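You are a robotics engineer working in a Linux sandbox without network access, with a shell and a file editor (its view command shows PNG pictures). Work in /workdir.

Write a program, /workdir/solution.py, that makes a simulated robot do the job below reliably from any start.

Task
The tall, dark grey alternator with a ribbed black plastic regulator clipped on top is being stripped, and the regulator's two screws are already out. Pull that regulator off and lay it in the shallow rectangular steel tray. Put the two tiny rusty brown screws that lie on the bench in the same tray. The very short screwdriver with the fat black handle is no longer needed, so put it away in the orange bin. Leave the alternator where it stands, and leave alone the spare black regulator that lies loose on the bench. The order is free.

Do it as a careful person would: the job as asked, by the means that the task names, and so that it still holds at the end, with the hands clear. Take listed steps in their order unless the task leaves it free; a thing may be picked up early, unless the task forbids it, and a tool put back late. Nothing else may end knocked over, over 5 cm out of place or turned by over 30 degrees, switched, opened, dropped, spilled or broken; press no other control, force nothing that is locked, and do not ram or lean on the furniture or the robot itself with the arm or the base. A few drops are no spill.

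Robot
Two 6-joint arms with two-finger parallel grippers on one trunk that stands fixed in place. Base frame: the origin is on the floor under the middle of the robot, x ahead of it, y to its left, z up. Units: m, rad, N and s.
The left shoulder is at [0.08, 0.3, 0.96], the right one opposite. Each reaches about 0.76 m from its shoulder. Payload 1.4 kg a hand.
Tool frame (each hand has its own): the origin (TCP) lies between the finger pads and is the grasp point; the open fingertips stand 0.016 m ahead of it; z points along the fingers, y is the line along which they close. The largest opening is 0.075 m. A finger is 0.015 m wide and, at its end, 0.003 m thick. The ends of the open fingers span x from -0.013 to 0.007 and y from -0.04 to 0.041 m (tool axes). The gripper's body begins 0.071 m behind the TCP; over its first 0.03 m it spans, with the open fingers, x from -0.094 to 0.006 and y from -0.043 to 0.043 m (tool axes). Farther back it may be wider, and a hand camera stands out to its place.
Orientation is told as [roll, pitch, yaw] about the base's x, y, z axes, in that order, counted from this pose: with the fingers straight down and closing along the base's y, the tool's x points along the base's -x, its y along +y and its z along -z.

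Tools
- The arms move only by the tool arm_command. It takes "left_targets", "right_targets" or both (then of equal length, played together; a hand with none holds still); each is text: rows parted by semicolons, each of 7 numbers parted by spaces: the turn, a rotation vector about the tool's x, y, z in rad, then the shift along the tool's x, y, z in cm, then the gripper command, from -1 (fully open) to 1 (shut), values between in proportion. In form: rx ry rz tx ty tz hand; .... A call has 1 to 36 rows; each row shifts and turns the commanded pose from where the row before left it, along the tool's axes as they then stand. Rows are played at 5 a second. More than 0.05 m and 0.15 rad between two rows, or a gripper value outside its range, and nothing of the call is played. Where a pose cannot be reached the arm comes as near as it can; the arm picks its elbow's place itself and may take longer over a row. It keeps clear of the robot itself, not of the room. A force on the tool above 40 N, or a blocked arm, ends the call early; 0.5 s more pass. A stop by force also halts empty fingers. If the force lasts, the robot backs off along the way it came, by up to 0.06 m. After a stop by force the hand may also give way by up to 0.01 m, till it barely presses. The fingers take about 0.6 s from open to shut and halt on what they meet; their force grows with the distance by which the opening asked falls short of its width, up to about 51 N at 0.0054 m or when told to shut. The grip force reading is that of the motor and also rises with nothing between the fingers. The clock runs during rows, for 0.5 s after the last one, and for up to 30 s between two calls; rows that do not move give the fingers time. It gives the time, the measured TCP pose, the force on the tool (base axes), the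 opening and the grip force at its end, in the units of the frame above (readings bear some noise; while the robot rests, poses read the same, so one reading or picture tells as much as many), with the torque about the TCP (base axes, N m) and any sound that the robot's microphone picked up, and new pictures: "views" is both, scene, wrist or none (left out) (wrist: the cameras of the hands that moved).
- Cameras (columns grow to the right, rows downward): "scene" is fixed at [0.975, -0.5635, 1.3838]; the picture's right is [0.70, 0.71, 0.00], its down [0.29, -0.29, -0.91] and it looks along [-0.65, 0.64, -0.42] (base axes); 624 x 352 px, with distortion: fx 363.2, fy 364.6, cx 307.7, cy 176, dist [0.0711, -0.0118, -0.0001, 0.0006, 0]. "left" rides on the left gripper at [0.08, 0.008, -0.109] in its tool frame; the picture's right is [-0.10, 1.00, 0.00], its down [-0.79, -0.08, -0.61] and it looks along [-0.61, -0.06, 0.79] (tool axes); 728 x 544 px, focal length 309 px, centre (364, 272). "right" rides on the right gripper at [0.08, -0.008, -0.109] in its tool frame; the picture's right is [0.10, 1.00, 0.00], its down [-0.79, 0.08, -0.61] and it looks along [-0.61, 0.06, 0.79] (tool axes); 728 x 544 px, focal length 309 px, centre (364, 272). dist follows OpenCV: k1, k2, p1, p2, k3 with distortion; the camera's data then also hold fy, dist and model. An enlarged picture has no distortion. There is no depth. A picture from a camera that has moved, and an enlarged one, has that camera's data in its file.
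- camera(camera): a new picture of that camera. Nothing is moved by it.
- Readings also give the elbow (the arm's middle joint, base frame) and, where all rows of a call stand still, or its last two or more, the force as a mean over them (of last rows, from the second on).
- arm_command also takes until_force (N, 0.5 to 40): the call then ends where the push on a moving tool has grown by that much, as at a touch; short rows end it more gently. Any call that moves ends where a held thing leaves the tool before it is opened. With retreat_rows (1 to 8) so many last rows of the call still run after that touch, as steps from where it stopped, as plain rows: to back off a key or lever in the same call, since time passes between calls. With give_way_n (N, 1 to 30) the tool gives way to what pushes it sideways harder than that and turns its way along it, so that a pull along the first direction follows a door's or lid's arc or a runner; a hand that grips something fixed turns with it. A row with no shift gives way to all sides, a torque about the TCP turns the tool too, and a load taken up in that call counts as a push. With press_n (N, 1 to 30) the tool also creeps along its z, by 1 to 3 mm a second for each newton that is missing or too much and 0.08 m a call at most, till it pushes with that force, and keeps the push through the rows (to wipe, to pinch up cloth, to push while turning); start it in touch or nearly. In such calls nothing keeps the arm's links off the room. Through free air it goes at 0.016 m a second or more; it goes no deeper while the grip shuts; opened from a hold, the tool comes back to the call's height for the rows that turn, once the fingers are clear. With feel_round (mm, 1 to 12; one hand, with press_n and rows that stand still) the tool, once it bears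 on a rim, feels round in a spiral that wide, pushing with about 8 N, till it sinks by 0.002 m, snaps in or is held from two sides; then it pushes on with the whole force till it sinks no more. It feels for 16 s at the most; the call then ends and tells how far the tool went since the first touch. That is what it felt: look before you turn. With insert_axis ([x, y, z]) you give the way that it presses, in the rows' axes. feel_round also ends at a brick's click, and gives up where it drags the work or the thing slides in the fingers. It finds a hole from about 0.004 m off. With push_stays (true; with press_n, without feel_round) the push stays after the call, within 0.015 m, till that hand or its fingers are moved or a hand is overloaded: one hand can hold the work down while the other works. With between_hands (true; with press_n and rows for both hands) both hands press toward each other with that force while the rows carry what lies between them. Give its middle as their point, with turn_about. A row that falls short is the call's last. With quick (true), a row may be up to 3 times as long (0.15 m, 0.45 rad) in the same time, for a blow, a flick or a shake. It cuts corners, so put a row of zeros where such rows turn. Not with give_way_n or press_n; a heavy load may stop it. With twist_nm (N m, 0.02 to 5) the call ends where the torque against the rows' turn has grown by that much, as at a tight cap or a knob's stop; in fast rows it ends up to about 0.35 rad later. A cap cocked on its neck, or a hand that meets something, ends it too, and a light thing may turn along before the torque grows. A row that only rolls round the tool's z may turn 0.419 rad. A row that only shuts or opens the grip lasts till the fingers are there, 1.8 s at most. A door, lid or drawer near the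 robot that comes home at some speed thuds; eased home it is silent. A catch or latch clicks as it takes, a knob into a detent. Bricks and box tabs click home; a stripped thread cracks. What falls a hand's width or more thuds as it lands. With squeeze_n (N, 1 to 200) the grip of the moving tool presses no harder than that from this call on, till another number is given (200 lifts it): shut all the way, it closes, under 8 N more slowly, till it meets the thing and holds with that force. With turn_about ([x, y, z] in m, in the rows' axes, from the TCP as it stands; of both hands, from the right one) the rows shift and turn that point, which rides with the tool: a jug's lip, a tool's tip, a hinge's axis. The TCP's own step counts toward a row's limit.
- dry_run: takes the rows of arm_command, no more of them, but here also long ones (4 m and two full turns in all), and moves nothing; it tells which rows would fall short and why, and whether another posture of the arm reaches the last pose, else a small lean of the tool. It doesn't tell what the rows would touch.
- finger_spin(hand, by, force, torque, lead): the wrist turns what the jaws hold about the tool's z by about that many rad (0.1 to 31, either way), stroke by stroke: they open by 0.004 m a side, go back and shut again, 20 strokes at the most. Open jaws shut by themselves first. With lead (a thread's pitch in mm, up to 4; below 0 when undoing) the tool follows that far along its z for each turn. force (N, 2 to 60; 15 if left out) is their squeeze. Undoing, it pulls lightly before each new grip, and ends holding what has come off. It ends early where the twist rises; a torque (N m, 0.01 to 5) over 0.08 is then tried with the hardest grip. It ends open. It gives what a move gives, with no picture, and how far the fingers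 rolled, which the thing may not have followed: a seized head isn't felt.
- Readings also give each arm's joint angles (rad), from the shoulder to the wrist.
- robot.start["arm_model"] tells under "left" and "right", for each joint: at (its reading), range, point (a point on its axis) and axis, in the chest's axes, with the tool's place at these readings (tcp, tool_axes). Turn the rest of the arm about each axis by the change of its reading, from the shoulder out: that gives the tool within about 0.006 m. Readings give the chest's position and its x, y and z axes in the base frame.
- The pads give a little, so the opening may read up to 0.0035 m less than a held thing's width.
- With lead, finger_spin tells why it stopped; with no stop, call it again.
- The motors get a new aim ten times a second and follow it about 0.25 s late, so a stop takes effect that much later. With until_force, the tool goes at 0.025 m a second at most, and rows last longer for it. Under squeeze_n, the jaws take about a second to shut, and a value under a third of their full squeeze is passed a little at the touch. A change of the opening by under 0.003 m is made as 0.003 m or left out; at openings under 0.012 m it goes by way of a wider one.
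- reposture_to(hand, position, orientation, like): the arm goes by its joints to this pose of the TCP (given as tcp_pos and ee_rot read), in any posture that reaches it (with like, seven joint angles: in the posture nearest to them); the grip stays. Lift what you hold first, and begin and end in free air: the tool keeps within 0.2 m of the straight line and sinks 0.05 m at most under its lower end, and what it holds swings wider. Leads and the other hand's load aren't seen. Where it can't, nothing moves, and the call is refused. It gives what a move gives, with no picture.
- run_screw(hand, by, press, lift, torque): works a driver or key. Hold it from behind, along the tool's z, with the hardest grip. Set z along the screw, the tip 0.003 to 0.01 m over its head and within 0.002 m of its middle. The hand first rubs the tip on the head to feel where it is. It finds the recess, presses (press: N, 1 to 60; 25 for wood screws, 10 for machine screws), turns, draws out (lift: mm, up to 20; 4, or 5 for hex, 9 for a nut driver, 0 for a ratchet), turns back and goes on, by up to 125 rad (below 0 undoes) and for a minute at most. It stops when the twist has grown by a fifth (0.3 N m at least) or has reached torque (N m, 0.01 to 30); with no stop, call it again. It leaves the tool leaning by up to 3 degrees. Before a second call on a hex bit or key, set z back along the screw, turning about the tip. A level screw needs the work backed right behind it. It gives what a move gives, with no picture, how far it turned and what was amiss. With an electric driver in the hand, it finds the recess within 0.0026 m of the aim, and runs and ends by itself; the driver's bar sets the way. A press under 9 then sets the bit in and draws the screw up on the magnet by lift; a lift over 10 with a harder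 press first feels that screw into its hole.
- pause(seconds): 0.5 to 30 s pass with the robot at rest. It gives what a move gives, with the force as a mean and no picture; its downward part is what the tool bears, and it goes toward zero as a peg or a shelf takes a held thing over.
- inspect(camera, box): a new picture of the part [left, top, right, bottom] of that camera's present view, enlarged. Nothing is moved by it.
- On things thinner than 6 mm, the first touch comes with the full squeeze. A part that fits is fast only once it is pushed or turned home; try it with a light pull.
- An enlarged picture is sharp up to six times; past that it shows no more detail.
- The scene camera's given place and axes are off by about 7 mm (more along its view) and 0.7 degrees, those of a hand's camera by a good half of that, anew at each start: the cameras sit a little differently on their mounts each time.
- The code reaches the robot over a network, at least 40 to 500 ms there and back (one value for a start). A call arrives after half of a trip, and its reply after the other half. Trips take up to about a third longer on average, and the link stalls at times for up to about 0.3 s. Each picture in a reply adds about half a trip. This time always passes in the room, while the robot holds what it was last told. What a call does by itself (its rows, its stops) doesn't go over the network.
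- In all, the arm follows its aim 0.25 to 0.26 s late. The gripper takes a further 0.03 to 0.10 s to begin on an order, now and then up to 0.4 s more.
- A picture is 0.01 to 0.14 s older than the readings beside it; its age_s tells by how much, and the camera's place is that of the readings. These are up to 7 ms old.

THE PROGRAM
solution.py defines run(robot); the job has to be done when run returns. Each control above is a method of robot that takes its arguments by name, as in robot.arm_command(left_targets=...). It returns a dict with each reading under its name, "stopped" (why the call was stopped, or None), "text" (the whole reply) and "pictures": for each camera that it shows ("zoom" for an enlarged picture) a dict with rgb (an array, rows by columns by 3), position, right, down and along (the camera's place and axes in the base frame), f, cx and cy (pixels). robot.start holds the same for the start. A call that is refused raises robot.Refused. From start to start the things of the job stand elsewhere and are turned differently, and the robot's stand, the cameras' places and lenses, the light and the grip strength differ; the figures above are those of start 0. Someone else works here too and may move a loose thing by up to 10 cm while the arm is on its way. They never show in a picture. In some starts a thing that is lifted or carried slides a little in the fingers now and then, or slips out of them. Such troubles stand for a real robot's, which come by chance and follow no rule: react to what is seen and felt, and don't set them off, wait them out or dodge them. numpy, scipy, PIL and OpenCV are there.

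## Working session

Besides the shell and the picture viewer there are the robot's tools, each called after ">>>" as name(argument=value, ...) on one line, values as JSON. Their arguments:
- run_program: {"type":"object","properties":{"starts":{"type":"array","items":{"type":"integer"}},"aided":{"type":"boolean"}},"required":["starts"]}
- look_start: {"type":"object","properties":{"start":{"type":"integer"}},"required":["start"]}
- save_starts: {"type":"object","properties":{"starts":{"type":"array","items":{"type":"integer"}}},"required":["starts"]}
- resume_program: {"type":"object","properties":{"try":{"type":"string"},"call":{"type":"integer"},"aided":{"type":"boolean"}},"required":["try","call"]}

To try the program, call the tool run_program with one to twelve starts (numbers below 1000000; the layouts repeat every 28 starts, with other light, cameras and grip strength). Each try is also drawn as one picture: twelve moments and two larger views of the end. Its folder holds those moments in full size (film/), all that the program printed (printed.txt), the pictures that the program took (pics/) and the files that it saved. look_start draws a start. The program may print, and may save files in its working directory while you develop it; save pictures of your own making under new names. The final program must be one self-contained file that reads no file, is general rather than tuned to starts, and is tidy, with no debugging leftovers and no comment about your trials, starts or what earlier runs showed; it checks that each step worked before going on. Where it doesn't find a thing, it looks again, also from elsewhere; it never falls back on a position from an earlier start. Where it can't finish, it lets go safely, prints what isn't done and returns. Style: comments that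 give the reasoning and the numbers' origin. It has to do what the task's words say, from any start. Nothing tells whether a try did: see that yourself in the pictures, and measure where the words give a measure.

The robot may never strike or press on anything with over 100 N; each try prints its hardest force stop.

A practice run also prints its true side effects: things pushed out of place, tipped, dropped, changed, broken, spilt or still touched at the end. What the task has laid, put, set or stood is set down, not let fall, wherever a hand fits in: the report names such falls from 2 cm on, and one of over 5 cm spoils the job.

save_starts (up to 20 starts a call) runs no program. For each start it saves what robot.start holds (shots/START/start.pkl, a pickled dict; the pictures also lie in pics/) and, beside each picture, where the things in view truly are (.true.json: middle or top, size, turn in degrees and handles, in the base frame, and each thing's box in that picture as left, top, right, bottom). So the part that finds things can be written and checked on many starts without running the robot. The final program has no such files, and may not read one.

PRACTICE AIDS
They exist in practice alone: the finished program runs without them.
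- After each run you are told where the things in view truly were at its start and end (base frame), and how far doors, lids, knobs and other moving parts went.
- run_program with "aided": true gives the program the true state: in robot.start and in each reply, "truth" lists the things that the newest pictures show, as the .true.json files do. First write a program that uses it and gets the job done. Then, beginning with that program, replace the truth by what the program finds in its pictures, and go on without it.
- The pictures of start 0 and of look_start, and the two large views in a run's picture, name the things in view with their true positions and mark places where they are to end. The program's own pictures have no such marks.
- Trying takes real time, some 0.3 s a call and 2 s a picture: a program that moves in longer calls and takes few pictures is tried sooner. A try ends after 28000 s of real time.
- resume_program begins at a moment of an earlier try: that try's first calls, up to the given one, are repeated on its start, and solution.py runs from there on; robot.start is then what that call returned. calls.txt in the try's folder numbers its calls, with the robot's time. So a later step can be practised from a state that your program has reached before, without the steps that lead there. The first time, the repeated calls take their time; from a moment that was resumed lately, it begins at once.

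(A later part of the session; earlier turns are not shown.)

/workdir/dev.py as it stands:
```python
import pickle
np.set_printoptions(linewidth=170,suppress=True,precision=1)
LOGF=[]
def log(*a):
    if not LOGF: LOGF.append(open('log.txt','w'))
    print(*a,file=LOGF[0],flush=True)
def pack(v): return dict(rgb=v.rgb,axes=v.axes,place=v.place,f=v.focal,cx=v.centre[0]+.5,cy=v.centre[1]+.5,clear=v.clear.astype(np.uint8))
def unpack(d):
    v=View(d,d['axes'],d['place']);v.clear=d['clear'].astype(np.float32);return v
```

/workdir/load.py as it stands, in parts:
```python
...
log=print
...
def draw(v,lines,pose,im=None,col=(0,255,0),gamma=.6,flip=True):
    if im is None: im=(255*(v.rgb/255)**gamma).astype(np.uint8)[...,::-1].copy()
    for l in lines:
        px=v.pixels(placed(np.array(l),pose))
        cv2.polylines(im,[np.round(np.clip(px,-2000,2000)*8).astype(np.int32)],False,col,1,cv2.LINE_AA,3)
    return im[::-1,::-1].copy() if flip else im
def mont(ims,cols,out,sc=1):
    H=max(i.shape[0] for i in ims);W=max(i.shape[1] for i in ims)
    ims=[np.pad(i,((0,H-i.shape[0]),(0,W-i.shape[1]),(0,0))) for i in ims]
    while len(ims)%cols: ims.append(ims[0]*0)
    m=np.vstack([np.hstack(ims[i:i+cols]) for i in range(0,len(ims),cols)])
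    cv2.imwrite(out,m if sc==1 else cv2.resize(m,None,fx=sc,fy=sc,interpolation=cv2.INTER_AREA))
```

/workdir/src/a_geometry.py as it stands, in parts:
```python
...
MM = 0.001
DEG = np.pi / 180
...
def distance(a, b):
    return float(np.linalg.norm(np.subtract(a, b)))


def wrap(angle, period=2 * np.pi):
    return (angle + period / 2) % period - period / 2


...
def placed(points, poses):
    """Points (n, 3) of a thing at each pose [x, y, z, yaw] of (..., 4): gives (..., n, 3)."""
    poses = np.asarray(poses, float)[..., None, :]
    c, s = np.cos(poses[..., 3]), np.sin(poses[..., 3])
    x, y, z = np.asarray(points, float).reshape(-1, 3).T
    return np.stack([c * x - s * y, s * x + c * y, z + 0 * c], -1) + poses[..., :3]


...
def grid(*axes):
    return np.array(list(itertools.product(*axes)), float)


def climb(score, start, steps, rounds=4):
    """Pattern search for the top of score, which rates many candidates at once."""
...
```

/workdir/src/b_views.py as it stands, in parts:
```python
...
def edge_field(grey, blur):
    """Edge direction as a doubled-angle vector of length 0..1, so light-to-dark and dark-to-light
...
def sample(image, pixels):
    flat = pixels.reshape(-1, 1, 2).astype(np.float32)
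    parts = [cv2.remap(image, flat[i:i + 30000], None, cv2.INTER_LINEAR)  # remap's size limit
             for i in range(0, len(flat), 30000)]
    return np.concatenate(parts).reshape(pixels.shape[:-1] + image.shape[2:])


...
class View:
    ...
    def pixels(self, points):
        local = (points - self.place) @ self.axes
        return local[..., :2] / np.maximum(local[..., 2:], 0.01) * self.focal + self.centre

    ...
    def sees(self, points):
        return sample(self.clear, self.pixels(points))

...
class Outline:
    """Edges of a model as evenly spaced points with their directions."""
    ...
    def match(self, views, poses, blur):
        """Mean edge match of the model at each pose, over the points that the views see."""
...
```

```bash
cd /workdir && head -qn3 runs/009_start*/log.txt; paste <(tail -n+4 runs/009_start2/log.txt | cut -c1-52 | awk '{printf "%-54s\n",$0}') <(tail -n+4 runs/009_start4/log.txt | sed 's/^[^]]*0\] //;' | cut -c1-40| awk '{printf "%-42s\n",$0}') <(tail -n+4 runs/009_start6/log.txt | sed 's/^[^]]*0\] //;' | cut -c1-40)
```

```text
fingers 0.5224432640289723 [-3.2 -2.3  4. ]
fingers 0.46336696856580784 [2.6 1.7 1.5]
bench 0.8770 688 0.2299071789653919
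fingers 0.46370206348602966 [ 0.7 -2.1  3.4]
fingers 0.43885167820476123 [-3.5 -2.8  3.1]
bench 0.8825 812 0.24829536498734217
fingers 0.4799817807290033 [-5.3 -3.1  9.3]
fingers 0.4296785004404131 [2.5 2.2 1.5]
bench 0.8801 863 0.35999570576014417
fingers 0.4535407868682794 [-2.8 -0.4 -2.1]
fingers 0.4629713882049275 [ 4.9 -2.1 -4.8]
bench 0.8752 730 0.33678709299287246
fast [-0.3 -0.3  2.7] [0.3 0.2 0.3] [-3.5 -3.9 -1.3]  	fast [-0.2 -0.2  3.7] [ 0.5 -0.1  0.5] [  	fast [-1.2 -1.3  1. ] [ 0.1  0.3 -0.1] [
   wait [-0.3 -0.3  2.5] [0.3 0.2 0.3] [-1.2 -1.6  0  	   wait [-0.3 -0.1  3.6] [ 0.5 -0.1  0.5  	   wait [-1.2 -1.3  1. ] [0.1 0.3 0. ] [
   wait [-0.3 -0.3  2.5] [0.3 0.2 0.3] [-1.  -1.3 -0  	   wait [-0.3 -0.1  3.5] [0.5 0.  0.5] [  	   wait [-1.2 -1.2  1. ] [0.1 0.3 0. ] [
   wait [-0.3 -0.2  2.4] [0.3 0.2 0.3] [-0.9 -1.9 -0  	   wait [-0.3 -0.1  3.4] [0.5 0.  0.5] [  	   wait [-1.2 -1.2  0.9] [0.1 0.3 0. ] [
down40 [0.5 0.9 4.5] [ 0.4 -0.   0.5] [-0.4  0.3  1.  	down40 [0.7 0.4 3.9] [ 0.5 -0.1  0.4] [0  	down40 [0.2 0.6 4.5] [ 0.3 -0.1 -0. ] [1
   wait [0.4 0.9 4.4] [ 0.4 -0.   0.5] [-0.1  0.2  1  	   wait [0.8 0.1 3.8] [0.5 0.  0.4] [ 0.  	   wait [0.2 0.6 4.1] [ 0.3 -0.1 -0. ] [
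   wait [0.4 0.9 4.3] [ 0.4 -0.   0.5] [-0.4 -0.3  2  	   wait [0.7 0.1 3.8] [ 0.4 -0.   0.3] [  	   wait [0.1 0.6 4.1] [ 0.3 -0.1 -0. ] [
down20 [-0.2  0.6  4.3] [ 0.4 -0.   0.5] [-0.1 -0.8   	down20 [1.6 1.4 4.9] [ 0.5 -0.2  0.4] [0  	down20 [0.4 1.  4.6] [ 0.3 -0.1 -0. ] [ 
   wait [-0.3  0.5  4.3] [ 0.4 -0.   0.5] [-0.5 -0.1  	   wait [1.5 1.3 4.8] [ 0.5 -0.2  0.4] [  	   wait [0.3 1.  4.6] [ 0.3 -0.  -0. ] [
[0, 0, -2] [-0.   0.4  4.5] [ 0.3 -0.1  0.3] [ 0.4 -  	[0, 0, -2] [1.2 0.9 4.4] [ 0.5 -0.1  0.4  	[0, 0, -2] [0.3 0.9 3.7] [ 0.3 -0.  -0. 
[0, 0, -2] [0.3 0.6 4.7] [ 0.3 -0.1  0.3] [0.1 0.1 2  	[0, 0, -2] [1.3 0.1 4. ] [ 0.5 -0.1  0.2  	[0, 0, -2] [0.5 1.1 5.2] [ 0.3 -0.  -0. 
[0, 0, -2] [0.2 1.1 4.2] [ 0.3 -0.1  0.4] [ 0.1 -0.3  	[0, 0, -2] [ 0.7 -0.1  3.6] [ 0.5 -0.1    	[0, 0, -2] [0.4 0.9 4.4] [ 0.3 -0.  -0. 
[0, 0, -2] [-0.1  0.2  3.8] [0.3 0.1 0.2] [-2.2 -1.6  	[0, 0, -2] [0.8 0.9 4.5] [ 0.5 -0.1  0.4  	[0, 0, -2] [0.8 1.3 4.8] [ 0.3 -0.  -0. 
[0, 0, -2] [-0.1  0.8  4. ] [ 0.3 -0.1  0.3] [ 0.1 -  	[0, 0, -2] [0.5 0.3 4. ] [ 0.5 -0.1  0.4  	[0, 0, -2] [0.4 0.5 3.9] [ 0.3 -0.  -0. 
   wait [-0.1  0.8  4. ] [ 0.3 -0.1  0.3] [ 0.7 -0.6  	   wait [0.5 0.3 3.9] [ 0.5 -0.1  0.4] [  	   wait [0.3 0.7 3.8] [ 0.3 -0.  -0. ] [
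[0, 0, 2] [-0.   0.5  2. ] [ 0.3 -0.1  0.3] [-1.3 -1  	[0, 0, 2] [0.3 0.7 1.9] [ 0.5 -0.1  0.4]  	[0, 0, 2] [0.2 0.8 1.8] [ 0.2 -0.  -0.1]
[0, 0, 2] [-0.2  0.7 -0. ] [ 0.3 -0.1  0.4] [-1.6 -1  	[0, 0, 2] [ 0.1  0.1 -0.3] [ 0.4 -0.   0  	[0, 0, 2] [-0.6  0.3 -0.3] [0.2 0.2 0. ]
[0, 0, 2] [-0.7  0.  -1.9] [0.2 0.2 0.3] [-2.8 -2.5   	[0, 0, 2] [-1.3  0.  -2. ] [0.2 0.3 0.4]  	[0, 0, 2] [-1.  -0.  -1.5] [ 0.   0.4 -0
[0, 0, 2] [-0.8 -0.3 -2.6] [0.2 0.2 0.4] [-2.1 -1.4   	[0, 0, 2] [-1.3 -0.4 -2.7] [0.1 0.4 0.4]  	[0, 0, 2] [-0.1  0.5 -0.5] [ 0.1  0.2 -0
[0, 0, 2] [-0.7  0.  -2.9] [0.  0.3 0.3] [-1.  -1.1   	[0, 0, 2] [-0.9 -0.6 -3.1] [0.1 0.4 0.3]  	[0, 0, 2] [ 0.1  0.5 -1.4] [ 0.1  0.3 -0
   wait [-0.6  0.  -2.9] [0.  0.3 0.3] [-1.3 -1.3 -1  	   wait [-0.8 -0.6 -3.1] [0.1 0.4 0.3] [  	   wait [ 0.2  0.6 -1.3] [ 0.1  0.3 -0. 
[0, 2, 0] [-0.9 -1.5 -2.8] [0.2 0.2 0.3] [-1.4 -2.3   	[-0.8 -1.4 -2. ] [0.2 0.3 0.5] [-1.7 -2.  	[-0.6 -0.2 -1.1] [ 0.1  0.3 -0. ] [-1.8 
[0, 2, 0] [-1.3 -1.  -1.4] [0.3 0.1 0.3] [-2.2 -2.7   	[ 0.1 -1.4  0.4] [0.4 0.1 0.5] [-2.7 -3.  	[-0.5 -0.   0.1] [ 0.2  0.2 -0. ] [-2.8 
[0, 2, 0] [-1.3 -0.2  0.1] [ 0.3 -0.1  0.3] [-3.  -2  	[ 0.  -1.2  0.7] [ 0.3 -0.1  0.3] [ 0.5   	[ 0.3 -0.7  0.1] [ 0.1 -0.1 -0.1] [0.5 1
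[0, 2, 0] [-1.5 -1.5 -1.1] [0.3 0.1 0.3] [-2.6 -2.9   	[-0.6 -1.5 -0.2] [0.1 0.  0.2] [-2.7 -3.  	[-0.7 -1.4  0.2] [0.1 0.1 0. ] [-1.4 -2.
[0, 2, 0] [-1.1 -1.4 -0.4] [0.3 0.1 0.3] [-4.1 -4.8   	[-0.3 -1.1 -0.6] [0.1 0.  0.2] [-2.2 -2.  	[-0.7 -0.8 -0.5] [0.2 0.1 0.2] [-3.1 -3.
   wait [-1.1 -1.3 -0.4] [0.3 0.1 0.4] [-2.3 -3.4 -1  	   wait [-0.2 -1.  -0.5] [0.1 0.  0.2] [  	   wait [-0.7 -0.8 -0.4] [0.2 0.1 0.2] [
[0, -2, 0] [-0.3 -0.4 -0.4] [0.3 0.1 0.2] [-1.3 -0.1  	[ 0.   0.6 -0.4] [0.1 0.  0.1] [-2.4 -0.  	[-0.6  1.  -0.4] [0.2 0.1 0.2] [-0.4 -0.
[0, -2, 0] [-0.1  0.9 -0.5] [0.3 0.1 0.2] [-0.6  0.5  	[ 0.4  1.7 -0.5] [ 0.1 -0.1  0. ] [2.5 0  	[ 0.3  1.9 -0.4] [ 0.2  0.1 -0. ] [-0.7 
[0, -2, 0] [ 0.1  2.6 -0.4] [0.2 0.  0.1] [1.8 2.2 1  	[ 1.3  2.1 -0.7] [-0.  -0.1 -0. ] [0.8 1  	[ 0.7  2.9 -0.2] [0.1 0.1 0. ] [0.5 3.3 
[0, -2, 0] [ 0.3  3.  -1.3] [-0.   0.2  0.1] [2.2 2.  	[ 1.5  2.5 -1.4] [-0.2  0.  -0.1] [1.8 2  	[ 0.8  2.4 -1.6] [-0.1  0.2 -0. ] [2.2 3
[0, -2, 0] [ 0.4  1.4 -2.1] [-0.3  0.3  0. ] [1.5 3.  	[ 0.8  1.8 -2. ] [-0.4  0.1 -0.2] [1.9 2  	[ 1.   2.6 -0.8] [-0.   0.2 -0.1] [2.9 2
   wait [ 0.4  1.3 -2.2] [-0.3  0.3  0. ] [2.  3.6 1  	   wait [ 0.8  1.7 -2. ] [-0.4  0.1 -0.2  	   wait [ 1.   2.6 -0.8] [-0.   0.2 -0.1
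[2, 0, 0] [-1.2  0.5 -2.2] [-0.4  0.2 -0. ] [-0.8  1  	[-0.3  0.5 -2. ] [-0.4  0.1 -0.2] [-0.1   	[-0.1  1.3 -1.3] [-0.2  0.3 -0.2] [ 0.4 
[2, 0, 0] [-2.3 -0.6 -2.1] [-0.3  0.4  0.1] [-1.6  0  	[-1.3 -0.5 -2.1] [-0.4  0.1 -0.2] [-3.    	[-1.5  0.2 -1.2] [-0.2  0.3 -0.2] [-0.8 
[2, 0, 0] [-3.1 -1.  -1.1] [-0.4  0.1 -0.1] [-3.3 -1  	[-2.6 -1.  -1.8] [-0.4  0.1 -0.2] [-3.1   	[-2.7 -0.6 -1.2] [-0.2  0.3 -0.2] [-2.5 
[2, 0, 0] [-2.7 -0.6 -0.5] [-0.2  0.  -0.1] [-3.9 -0  	[-2.4 -0.9 -0.4] [-0.3 -0.1 -0.2] [-3.7   	[-3.1 -0.7 -0.7] [-0.2  0.3 -0.2] [-3.3 
[2, 0, 0] [-2.3 -0.2  1. ] [-0.1 -0.1 -0. ] [-2.6 -1  	[-2.3 -0.9 -0.8] [-0.3  0.  -0.2] [-2.4   	[-3.3 -0.9 -0.5] [-0.1  0.1 -0.2] [-4.2 
   wait [-2.2 -0.2  1.1] [-0.1 -0.1 -0. ] [-4.6 -0.9  	   wait [-2.2 -0.9 -0.7] [-0.3 -0.1 -0.2  	   wait [-3.2 -0.9 -0.4] [-0.1  0.1 -0.2
[-2, 0, 0] [-0.3 -0.1  1.1] [-0.1 -0.1 -0. ] [-2.3 -  	[-0.3 -0.8 -0.6] [-0.3 -0.1 -0.2] [-2.4   	[-1.3 -0.4 -0.2] [-0.1  0.1 -0.2] [-0.9 
[-2, 0, 0] [ 1.6 -0.2  1.1] [-0.1 -0.1 -0. ] [1.2 1.  	[ 1.6 -0.4 -0.3] [-0.3 -0.1 -0.2] [1.  0  	[-0.1  0.4 -0.2] [-0.1  0.1  0.1] [1.7 0
[-2, 0, 0] [ 1.6 -0.4 -1.2] [-0.3  0.2  0.1] [2.7 1.  	[ 3.1 -0.1 -0.5] [-0.3 -0.1 -0.1] [3.  2  	[ 1.6  0.6 -0.3] [-0.1  0.1  0.1] [2.6 0
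[-2, 0, 0] [ 1.7 -0.9 -1.9] [-0.3  0.4  0.2] [3.4 2.  	[ 3.6 -0.1 -1.9] [-0.4  0.1  0.1] [3.2 1  	[ 1.5  0.5 -2.2] [-0.3  0.4  0.1] [3.  1
[-2, 0, 0] [ 3.4 -0.6 -2. ] [-0.3  0.4  0.1] [ 3.4    	[ 3.2 -0.4 -1.8] [-0.4  0.2  0.1] [5.9 3  	[ 1.5  0.2 -1.8] [-0.2  0.4  0.2] [3.3 1
   wait [ 3.4 -0.6 -2. ] [-0.3  0.4  0.1] [3.3 1.2 1  	   wait [ 3.1 -0.4 -2. ] [-0.4  0.2  0.1  	   wait [ 1.5  0.1 -1.8] [-0.2  0.4  0.2
```

```bash
cd /workdir && cat > m4.py <<'E'
exec(open('load.py').read())
def mirrored(h): return [tuple(p) for p in h]+[(x,-y,z) for x,y,z in h[::-1]]
def ring(x,r,z,n=24): return [(x+r*np.cos(a),r*np.sin(a),z) for a in np.linspace(0,2*np.pi,n+1)]
def lines(p):
    L=[mirrored([(p['bx'],12,0),(p['bx'],p['by'],0),(0,p['w'],0),(p['fx'],p['fy'],0),(p['fx'],p['cy'],0),(p['cx'],p['cy'],0)])]
    L+=[mirrored([(p['p1'],p['py'],p['pz']),(p['p0'],p['py'],p['pz'])])]
    L+=[ring(p['capx'],p['capr'],p['capz'])]
    L+=[mirrored([(p['cx'],p['cy'],0),(p['cx'],p['cy'],p['cz'])])]
    L+=[[(p['s0'],y*s,p['sz']),(p['s1'],y*s,p['sz'])] for y in (p['sy']-1.4,p['sy']+1.4) for s in(1,-1)]
    return [np.array(l)*MM for l in L]
p=dict(bx=14,by=19.5,w=21,fx=-16,fy=12,cx=-28,cy=9.3,cz=-11,p0=-6,p1=11.5,py=12,pz=.7,capx=44,capr=12.3,capz=12,s0=18,s1=30,sy=5.5,sz=7)
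V=[];P=[]
for s,o in((28,(0,0)),(3,(.05,.05))):
    D=pickle.load(open(f'runs/008_start{s}/data.pkl','rb'))
    vs=[unpack(z) for v,z in D['reg']];M=Outline(lines(p),1.5*MM)
    T=grid(.535+o[0]+np.arange(-10,11,1)*MM,.035+o[1]+np.arange(-8,9,1)*MM,D['bench']+.141+np.arange(-4,5,2)*MM,[12*DEG])
    b=T[M.match(vs,T,4).argmax()];b,r=climb(lambda q:M.match(vs,q,2.5),b,[MM,MM,MM,DEG]);print(b,b[2]-D['bench'],b[3]/DEG,r)
    for v in vs: V.append(v);P.append(b)
for it in range(4):
    M=Outline(lines(p),MM);bl=3 if it<2 else 2
    for i,v in enumerate(V):
        q,r=climb(lambda q:M.match([v],q,bl),P[i],[.5*MM,.5*MM,.5*MM,.3*DEG]);P[i]=q
    def sc(p):
        M=Outline(lines(p),MM);return np.mean([M.match([v],q,bl) for v,q in zip(V,P)])
    for k in p:
        if k in('s0','s1','p1'): continue
        c=p[k]+np.arange(-1,1.1,.25);p[k]=float(c[np.argmax([sc({**p,k:x}) for x in c])])
    print(sc(p),{k:round(x,1) for k,x in p.items()})
print(np.array(P)*1e3)
mont([draw(v,lines(p),q) for v,q in zip(V,P)],3,'v/a.png',.7)
E
python3 m4.py
```

```text
[0.5 0.  1.  0.2] 0.1419999999999999 9.875000000000002 0.36925033688745074
[0.6 0.1 1.  0.2] 0.13912500000000005 12.125 0.3534964089916571
0.4434749414987628 {'bx': 14.0, 'by': 19.2, 'w': 21.0, 'fx': -15.5, 'fy': 11.8, 'cx': -28.0, 'cy': 9.3, 'cz': -10.2, 'p0': -6.0, 'p1': 11.5, 'py': 12.0, 'pz': 0.7, 'capx': 43.5, 'capr': 13.3, 'capz': 11.8, 's0': 18, 's1': 30, 'sy': 5.2, 'sz': 6.8}
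0.4825594339466366 {'bx': 14.0, 'by': 19.2, 'w': 20.8, 'fx': -15.2, 'fy': 11.8, 'cx': -28.0, 'cy': 9.3, 'cz': -10.2, 'p0': -6.2, 'p1': 11.5, 'py': 12.0, 'pz': 0.9, 'capx': 44.5, 'capr': 13.3, 'capz': 11.8, 's0': 18, 's1': 30, 'sy': 5.2, 'sz': 6.8}
0.47692461402810576 {'bx': 14.2, 'by': 19.5, 'w': 21.0, 'fx': -15.2, 'fy': 11.8, 'cx': -28.0, 'cy': 9.3, 'cz': -10.2, 'p0': -6.5, 'p1': 11.5, 'py': 12.0, 'pz': 0.9, 'capx': 44.5, 'capr': 14.3, 'capz': 11.8, 's0': 18, 's1': 30, 'sy': 5.2, 'sz': 6.8}
0.48527238190132077 {'bx': 14.0, 'by': 19.2, 'w': 21.0, 'fx': -15.2, 'fy': 11.8, 'cx': -28.0, 'cy': 9.3, 'cz': -10.2, 'p0': -6.5, 'p1': 11.5, 'py': 12.0, 'pz': 0.9, 'capx': 44.8, 'capr': 14.3, 'capz': 11.8, 's0': 18, 's1': 30, 'sy': 5.2, 'sz': 6.8}
[[ 535.4   35.9 1018.7  209. ]
 [ 535.9   35.7 1019.4  201.1]
 [ 536.4   36.9 1018.4  171.7]
 [ 586.3   82.1 1013.6  212.9]
 [ 587.9   81.7 1013.3  228.6]
 [ 586.1   80.  1014.6  205.7]]
```

View /workdir/v/a.png

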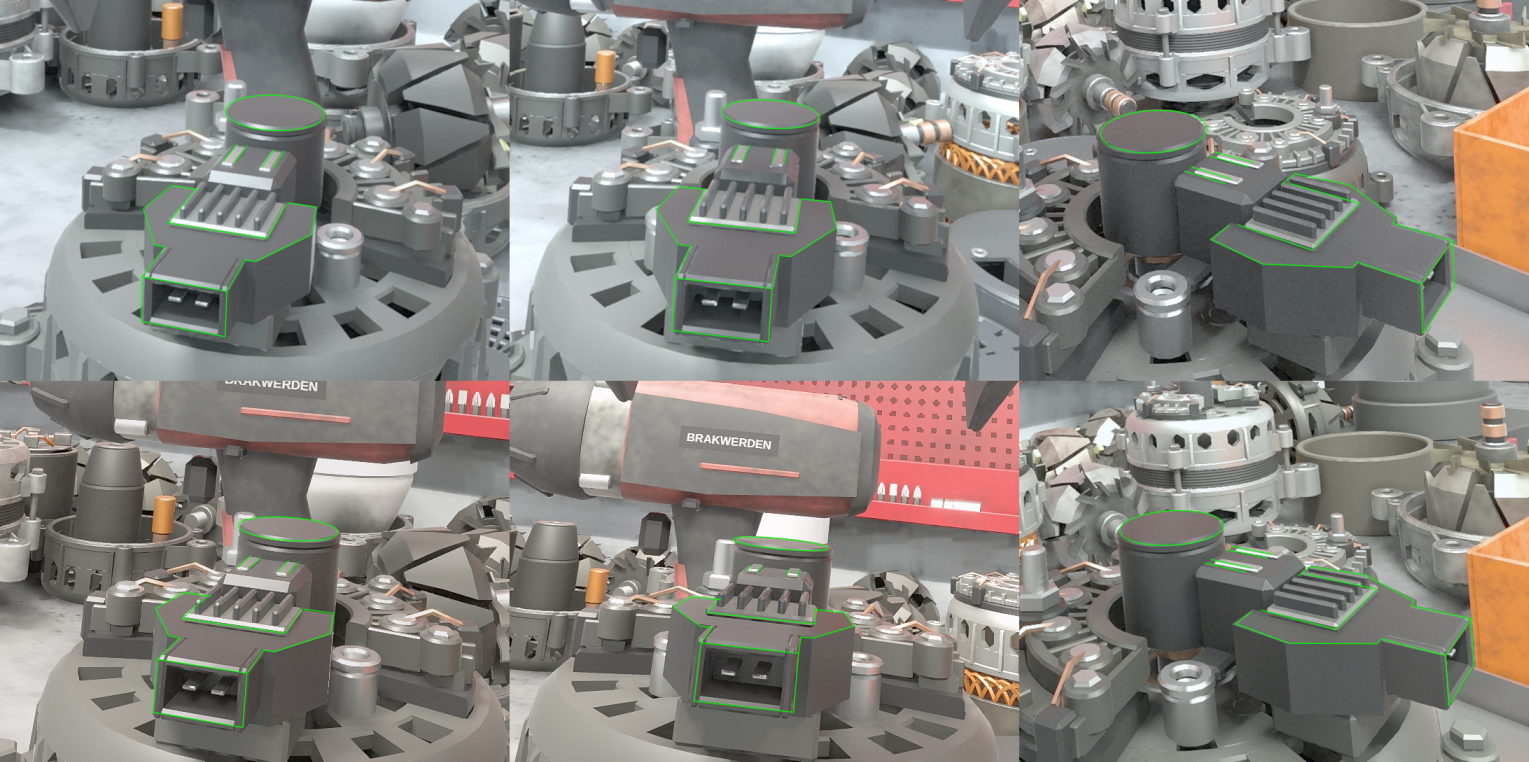

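```bash
cd /workdir
cat > src/f_charts.py <<'E'


# ---------------------------------------------------------------- charts

class Chart:
    """A level rectangle of the room as a picture: rows go along x, columns along y."""

    def __init__(self, low, high, step):
        self.step = step
        self.xy = np.stack(np.meshgrid(np.arange(low[0], high[0], step),
                                       np.arange(low[1], high[1], step), indexing="ij"), -1)

    @classmethod
    def around(cls, middle, radius, step):
        return cls(middle[:2] - radius, middle[:2] + radius, step)

    def at(self, z):
        return np.dstack([self.xy, np.full(self.xy.shape[:2], z)])

    def colours(self, views, z):
        """What each view shows of this level, and where it shows it: what lies at this very height
        comes out at the same place in all of them."""
        points, colours, seen = self.at(z), [], []
        for view in views:
            depth = (points - view.place) @ view.axes[:, 2]
            near = (depth > 0.03) & (np.linalg.norm(points - view.place, axis=-1) < 0.42)
            blur = max(0.3, 0.4 * self.step * view.focal / 0.25)  # against aliasing
            colours.append(sample(cv2.GaussianBlur(view.rgb, (0, 0), blur), view.pixels(points)))
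            seen.append((view.sees(points) > 0.5) & near)
        return np.array(colours, np.float32), np.array(seen)
E
cat > m5.py <<'E'
exec(open('load.py').read())
import warnings;warnings.simplefilter('ignore')
ims=[]
for f in sorted(glob.glob('runs/00[89]_*/data.pkl')):
    D=pickle.load(open(f,'rb'));S=[unpack(v) for v in D['survey']]
    C=Chart((.34,-.36),(.66,.36),MM);c,s=C.colours(S,D['bench']+.009);c[~s]=np.nan
    m=np.nan_to_num(np.nanmedian(c,0))
    ims.append(m[::-1,::-1,::-1].astype(np.uint8))
mont(ims,2,'v/a.png')
E
time python3 m5.py
```

```text
real	0m6.810s
user	0m6.234s
sys	0m0.727s
```

View /workdir/v/a.png

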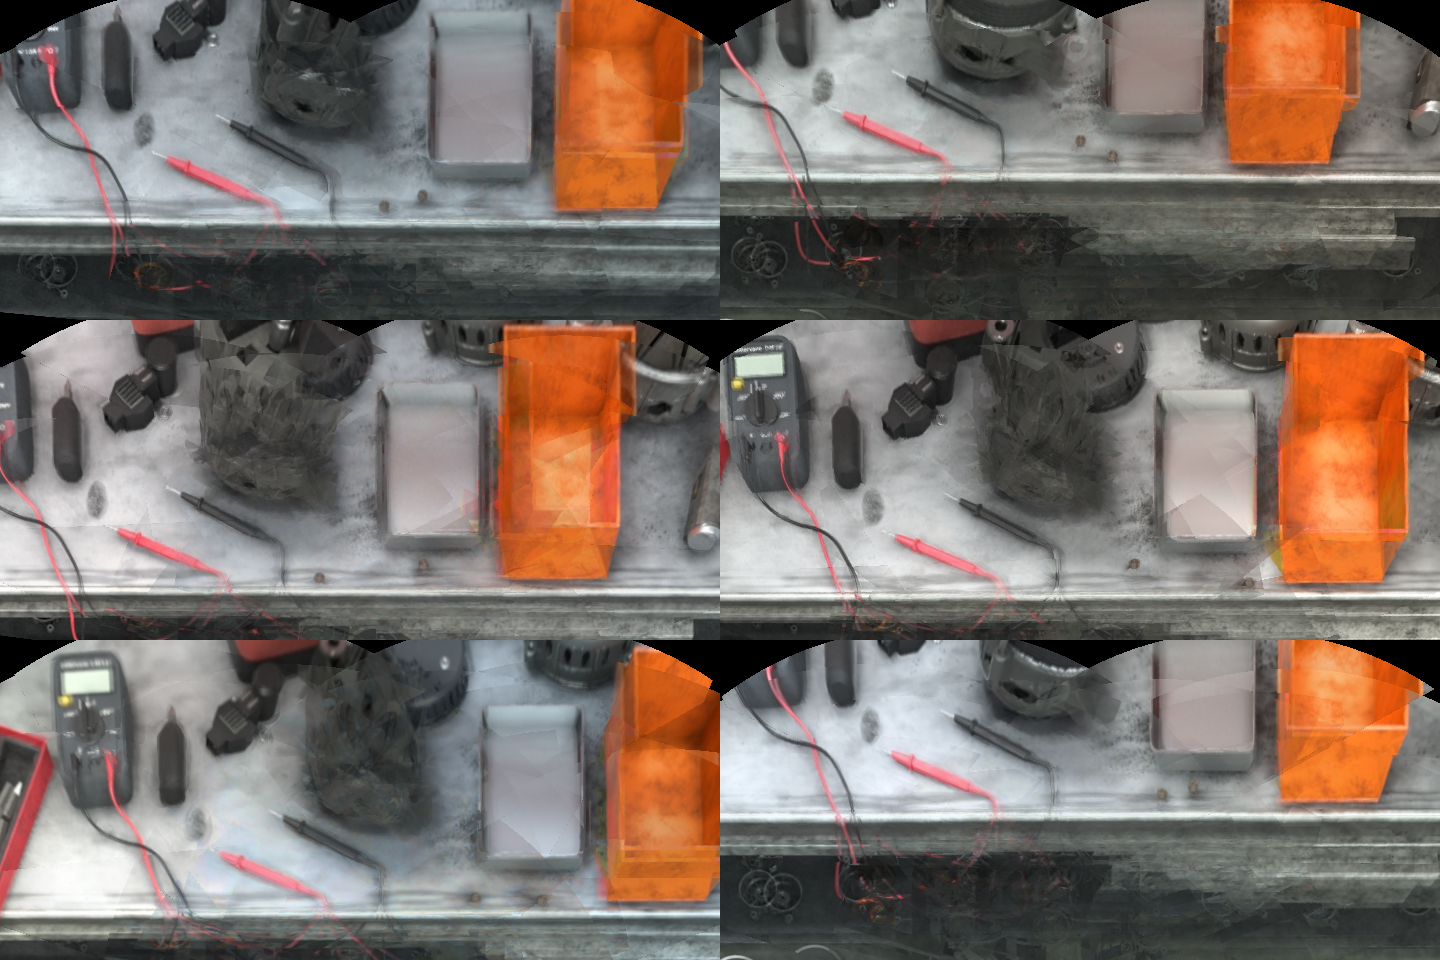

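```bash
cd /workdir && cat > src/f_charts.py <<'E'


# ---------------------------------------------------------------- charts

class Chart:
    """A level rectangle of the room as a picture: rows go along x, columns along y."""

    def __init__(self, low, high, step):
        self.step = step
        self.xy = np.stack(np.meshgrid(np.arange(low[0], high[0], step),
                                       np.arange(low[1], high[1], step), indexing="ij"), -1)

    @classmethod
    def around(cls, middle, radius, step):
        return cls(middle[:2] - radius, middle[:2] + radius, step)

    def colours(self, views, z):
        """What each view shows of this level, and where it shows it: what lies at this very height
        comes out at the same place in all of them."""
        points, colours, seen = np.dstack([self.xy, np.full(self.xy.shape[:2], z)]), [], []
        for view in views:
            offsets = points - view.place
            near = (offsets @ view.axes[:, 2] > 0.03) & (np.linalg.norm(offsets, axis=-1) < 0.46)
            blur = max(0.3, 0.4 * self.step * view.focal / 0.25)  # against aliasing
            colours.append(sample(cv2.GaussianBlur(view.rgb, (0, 0), blur), view.pixels(points)))
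            seen.append((view.sees(points) > 0.5) & near)
        return np.array(colours, np.float32), np.array(seen)

    def edges(self, views, z):
        """The views' mean edge field at this level; edges at other heights wash out."""
        colours, seen = self.colours(views, z)
        seen = np.array([cv2.erode(s.astype(np.float32), np.ones((5, 5))) for s in seen])[..., None]
        fields = np.array([edge_field(colour.mean(2), 0.7) for colour in colours])
        return cv2.GaussianBlur((fields * seen).sum(0) / (seen.sum(0) + 0.5), (0, 0), 0.7)

    def correlate(self, image, points, weights):
        """The weighted sum of the image over a pattern of points, laid at every place."""
        cells = np.round(points[:, :2] / self.step).astype(int)
        reach = np.abs(cells).max()
        kernel = np.zeros((2 * reach + 1,) * 2, np.float32)
        np.add.at(kernel, tuple(cells.T + reach), weights)
        return cv2.filter2D(np.ascontiguousarray(image, np.float32), -1, kernel,
                            borderType=cv2.BORDER_CONSTANT)

    def peaks(self, rating, count, apart):
        """Row and column of the highest places that are the best within this distance."""
        window = np.ones((2 * round(apart / self.step) + 1,) * 2)
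        cells = np.argwhere((rating == cv2.dilate(rating, window)) & (rating > 0))
        return cells[np.argsort(-rating[tuple(cells.T)])[:count]]

    def best_poses(self, rate, yaws, z, count):
        """The best few poses [x, y, z, yaw]; rate(yaw) rates all places at that yaw."""
        rating, best_yaw = np.zeros((2,) + self.xy.shape[:2], np.float32)
        for yaw in yaws:
            new = rate(yaw)
            best_yaw[new > rating] = yaw
            rating = np.maximum(rating, new)
        return [np.r_[self.xy[i, j], z, best_yaw[i, j]] for i, j in self.peaks(rating, count, 0.01)]
E
cat > src/g_things.py <<'E'


# ---------------------------------------------------------------- the things of the job
# Shapes are in mm, measured in calibrated hand pictures.

def mirrored(half):
    return list(half) + [(x, -y, z) for x, y, z in half[::-1]]


def arc(x, y, z, radius, first, last):
    return [(x + radius * np.cos(a), y + radius * np.sin(a), z)
            for a in np.linspace(first, last, 1 + int(abs(last - first) / 15)) * DEG]


def rim(length, width, corner):
    x, y = length / 2 - corner, width / 2 - corner
    loop = mirrored(arc(x, y, 0, corner, 0, 90) + arc(-x, y, 0, corner, 90, 180))
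    return loop + loop[:1]


class Shape:
    """A thing known by its edges, which lie at a known height over the bench."""

    def __init__(self, lines, height, period, spacing, slack=0):
        self.outline = Outline([np.array(line) * MM for line in lines], spacing)
        self.height, self.period, self.slack = height, period, slack

    def fit(self, views, pose):
        """The nearest pose whose edges lie on those in the pictures, and how well they do."""
        steps = np.array([2 * MM, 2 * MM, self.slack, 2 * DEG])
        for blur in (2, 1):
            pose, rating = climb(lambda poses: sum_blur(self.outline, views, poses, blur), pose, steps, 3)
            steps = steps / 2
        return pose, rating

    def candidates(self, views, chart, bench):
        """Fitted poses with their ratings, the best first."""
        z = bench + self.height
        levels = np.round(self.outline.points[:, 2] / 0.006) * 0.006
        levels[np.abs(self.outline.tangents[:, 2]) > 0.5] = -1
        fields = {level: chart.edges(views, z + level) for level in set(levels[levels >= 0])}

        def rate(yaw):
            points = placed(self.outline.points, [0, 0, 0, yaw])
            tx, ty, _ = placed(self.outline.tangents, [0, 0, 0, yaw]).T
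            weights = np.array([tx * tx - ty * ty, -2 * tx * ty])
            return sum(chart.correlate(field[..., i], points[levels == level], weights[i, levels == level])
                       for level, field in fields.items() for i in (0, 1))

        poses = chart.best_poses(rate, np.arange(0, self.period, 4 * DEG), z, 5)
        return sorted((self.fit(showing(views, pose), pose) for pose in poses), key=lambda c: -c[1])


def sum_blur(outline, views, poses, blur):
    return outline.match(views, poses, blur)


def showing(views, pose):
    """The nearest few views that have this place in sight."""
    def remoteness(view):
        spots = pose[:3] + grid((-0.03, 0, 0.03), (-0.03, 0, 0.03), (0,))
        return distance(view.place, pose[:3]) + 1 - view.sees(spots).mean()
    return sorted(views, key=remoteness)[:5]


# Rims: the outer and the inner edge.
TRAY = Shape([rim(149, 100, 10), rim(145, 96, 8)], 0.021, np.pi, 4 * MM)
BIN = Shape([rim(170, 100, 0), rim(164, 94, 0)], 0.070, np.pi, 4 * MM)
# The regulator's origin is on its body's top, where that is widest; x points to its round cap.
REGULATOR = Shape(
    [mirrored([(14, 12, 0), (14, 19.3, 0), (0, 21, 0), (-15.3, 11.8, 0), (-15.3, 9.3, 0),
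               (-28, 9.3, 0)]),  # body and socket
     mirrored([(-28, 9.3, 0), (-28, 9.3, -10.5)]),  # the socket's mouth
     mirrored([(11.5, 12, 0.9), (-6.5, 12, 0.9)]),  # the ribbed plate
     arc(44.5, 0, 11.8, 14, 0, 360)]
    + [[(18, y, 6.8), (30, y, 6.8)] for y in (-6.6, -3.8, 3.8, 6.6)],  # two metal strips
    0.141, 2 * np.pi, 1.5 * MM, slack=1.5 * MM)
E
cat > t1.py <<'E'
exec(open('load.py').read())
OFF={28:(0,0),3:(.05,.05),2:(-.05,0),4:(-.05,-.05),6:(.05,0),10:(-.05,.05)}
for f in sorted(glob.glob('runs/00[89]_*/data.pkl')):
    D=pickle.load(open(f,'rb'));S=[unpack(v) for v in D['survey']];o=np.array(OFF[int(f.split('start')[1].split('/')[0])])
    C=Chart((.25,-.6),(.8,.6),2*MM);print(f)
    for n,M,t in(('tray',TRAY,(.56,-.125)),('bin',BIN,(.54,-.25)),('reg',REGULATOR,(.5315,.033))):
        t0=time.time();c=M.candidates(S,C,D['bench'])
        print(' ',n,'%.1fs'%(time.time()-t0),' | '.join('%.2f %s %.1f %.0f'%(r,(p[:2]-o-t)*1e3,(p[2]-D['bench'])*1e3,wrap(p[3])/DEG) for p,r in c[:4]))
E
python3 t1.py
```

```text
runs/008_start28/data.pkl
  tray 1.4s 0.46 [-0.5  1.5] 21.0 0 | 0.32 [-26.    1.5] 21.0 -0 | 0.31 [-39.  572.5] 21.0 160 | 0.26 [-53.  577.8] 21.0 160
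  bin 1.5s 0.37 [0.  1.8] 70.0 0 | 0.24 [-11.2  99.8] 70.0 0 | 0.23 [-65.    1.8] 70.0 -0 | 0.22 [-66.5 659.8] 70.0 161
  reg 6.1s 0.31 [6.5 1.5] 140.6 8 | 0.23 [-154.5  372.3] 146.3 -14 | 0.13 [ 152.  -315.5] 140.1 -27 | 0.13 [ 89.  420.5] 140.6 -134
runs/008_start3/data.pkl
  tray 1.3s 0.41 [-3.2 -1.7] 21.0 0 | 0.33 [-25.7  -2.5] 21.0 -0 | 0.26 [-59.   -2.2] 21.0 -0 | 0.24 [-86.7 420.3] 21.0 90
  bin 1.4s 0.34 [-5.7  0. ] 70.0 0 | 0.24 [-83.7 639.5] 70.0 159 | 0.21 [-69.7  -0.7] 70.0 -0 | 0.21 [-63.   -0.7] 70.0 -0
  reg 6.2s 0.30 [ 3.8 -1.5] 140.1 10 | 0.19 [-185.  308.] 139.5 -24 | 0.08 [ 163.5 -350.5] 135.9 164 | 0.08 [ 125.  -298.7] 144.2 -175
runs/009_start10/data.pkl
  tray 1.3s 0.46 [-1.2  1.5] 21.0 0 | 0.32 [-16.7   1.5] 21.0 0 | 0.29 [-27. 516.] 21.0 162 | 0.26 [-23.  561.8] 21.0 161
  bin 1.4s 0.40 [0.3 2.3] 70.0 0 | 0.26 [-46.7   2. ] 70.0 0 | 0.20 [-51.7 645. ] 70.0 162 | 0.18 [43.5  3.3] 70.0 1
  reg 6.2s 0.39 [3.8 2. ] 141.7 11 | 0.28 [-91.  330.5] 133.7 178 | 0.24 [159.3 313. ] 148.9 175 | 0.21 [-136.   315.5] 136.5 -27
runs/009_start2/data.pkl
  tray 1.3s 0.47 [-5.7 -3.5] 21.0 0 | 0.34 [-22.7  -3.7] 21.0 0 | 0.28 [-29.7 554.8] 21.0 159 | 0.26 [-50.2 561. ] 21.0 159
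  bin 1.4s 0.38 [-4. -3.] 70.0 0 | 0.25 [-52.5  -3.2] 70.0 0 | 0.24 [-10.   94.3] 70.0 1 | 0.19 [-65.2 651.3] 70.0 161
  reg 6.3s 0.37 [-1.7 -4.5] 141.4 13 | 0.20 [112.3 411.5] 140.8 -138 | 0.18 [-102.5  337.5] 145.3 175 | 0.13 [109.3 369.8] 141.7 -119
runs/009_start4/data.pkl
  tray 1.2s 0.34 [-3.2  3.8] 21.0 1 | 0.29 [-22.2   0. ] 21.0 -0 | 0.27 [-27.  559.5] 21.0 160 | 0.26 [-45.  566.3] 21.0 160
  bin 1.3s 0.34 [-1.2  2. ] 70.0 0 | 0.23 [-52.5   1.5] 70.0 0 | 0.21 [-55.5 107.8] 70.0 0 | 0.18 [ -9.  109.5] 70.0 2
  reg 6.0s 0.28 [ 22.8 595.3] 132.9 -126 | 0.26 [2.  2.5] 141.9 13 | 0.15 [ -5.  585.5] 132.2 30 | 0.10 [-192.2  372.5] 139.5 -102
runs/009_start6/data.pkl
  tray 1.2s 0.44 [-1.5 -1.2] 21.0 1 | 0.24 [-64.5  -2. ] 21.0 0 | 0.24 [-90.7 427.5] 21.0 91 | 0.16 [-101.2  435. ] 21.0 78
  bin 1.4s 0.36 [-0.2  0. ] 70.0 0 | 0.24 [-83.5 637.3] 70.0 161 | 0.22 [-68.2  97.3] 70.0 -0 | 0.21 [-20.7  97.3] 70.0 0
  reg 6.2s 0.30 [ 4. -1.] 141.0 10 | 0.18 [126.3 298.8] 147.4 -179 | 0.15 [-23.7 488.8] 139.7 41 | 0.15 [ 152.3 -290.2] 138.6 162
```

```bash
cd /workdir && cat > t2.py <<'E'
exec(open('load.py').read())
SC={28:[(.463,-.066),(.452,-.028)],3:[(.505,-.032),(.52,0)],2:[(.401,-.165),(.42,-.05)],4:[(.403,-.118),(.401,-.184)],6:[(.506,-.082),(.513,-.113)],10:[(.415,-.067),(.401,.037)]}
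ims=[]
for f in sorted(glob.glob('runs/00[89]_*/data.pkl')):
    D=pickle.load(open(f,'rb'));S=[unpack(v) for v in D['survey']];s=int(f.split('start')[1].split('/')[0])
    for t in SC[s][:1]:
        C=Chart.around(np.array(t),.02,.5*MM);c,seen=C.colours(S,D['bench']+.009)
        ok=[i for i in range(len(S)) if seen[i,30:50,30:50].all()]
        row=[];txt=[]
        for i in ok:
            g=cv2.GaussianBlur(c[i],(0,0),3);k=np.unravel_index(g[25:55,25:55].sum(2).argmin(),(30,30));col=g[25:55,25:55][k];bg=np.median(c[i].reshape(-1,3),0)
            r=np.log(col/bg);txt.append('%s%.2f/%.2f/%.2f'%('LR'[i>6],-r.mean(),r[0]-r[1],r[1]-r[2]));row.append(c[i][::-1,::-1,::-1].astype(np.uint8))
        print(s,*txt);ims.append(np.hstack(row))
mont(ims,1,'v/a.png')
E
python3 t2.py
```

```text
28 L0.39/0.08/0.08 L0.52/0.04/0.03 L0.44/0.08/0.05 L0.61/0.10/0.08 L0.48/0.08/0.07 R0.75/0.06/0.05 R0.83/0.08/0.05 R0.62/0.06/0.06 R0.73/0.07/0.05 R0.70/0.07/0.06 R0.66/0.07/0.05 R0.57/0.08/0.07
3 L0.86/0.07/0.06 L0.61/0.08/0.07 L0.76/0.07/0.05 L0.59/0.07/0.06 L0.67/0.08/0.07 L0.59/0.08/0.07 R0.77/0.10/0.08 R0.62/0.09/0.07 R0.70/0.10/0.08 R0.69/0.10/0.08 R0.60/0.09/0.08 R0.68/0.10/0.09
10 L0.22/0.05/0.03 L0.21/0.04/0.04 L0.43/0.07/0.06 L0.38/0.06/0.05 R0.62/0.08/0.04 R0.49/0.06/0.04 R0.56/0.05/0.03 R0.46/0.07/0.05
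2 L0.77/0.06/0.06 L0.62/0.07/0.06 R0.68/0.12/0.08 R0.52/0.08/0.07
4 L0.68/0.07/0.06 L0.68/0.08/0.06 L0.55/0.07/0.05 L0.61/0.09/0.07 L0.57/0.09/0.08 R0.77/0.06/0.03 R0.58/0.07/0.05 R0.65/0.09/0.06 R0.74/0.06/0.05
6 L0.66/0.07/0.05 L0.47/0.06/0.04 L0.59/0.06/0.05 L0.40/0.08/0.06 R0.71/0.08/0.06 R0.62/0.07/0.05 R0.70/0.08/0.06 R0.69/0.07/0.06 R0.58/0.09/0.07 R0.61/0.07/0.08
```

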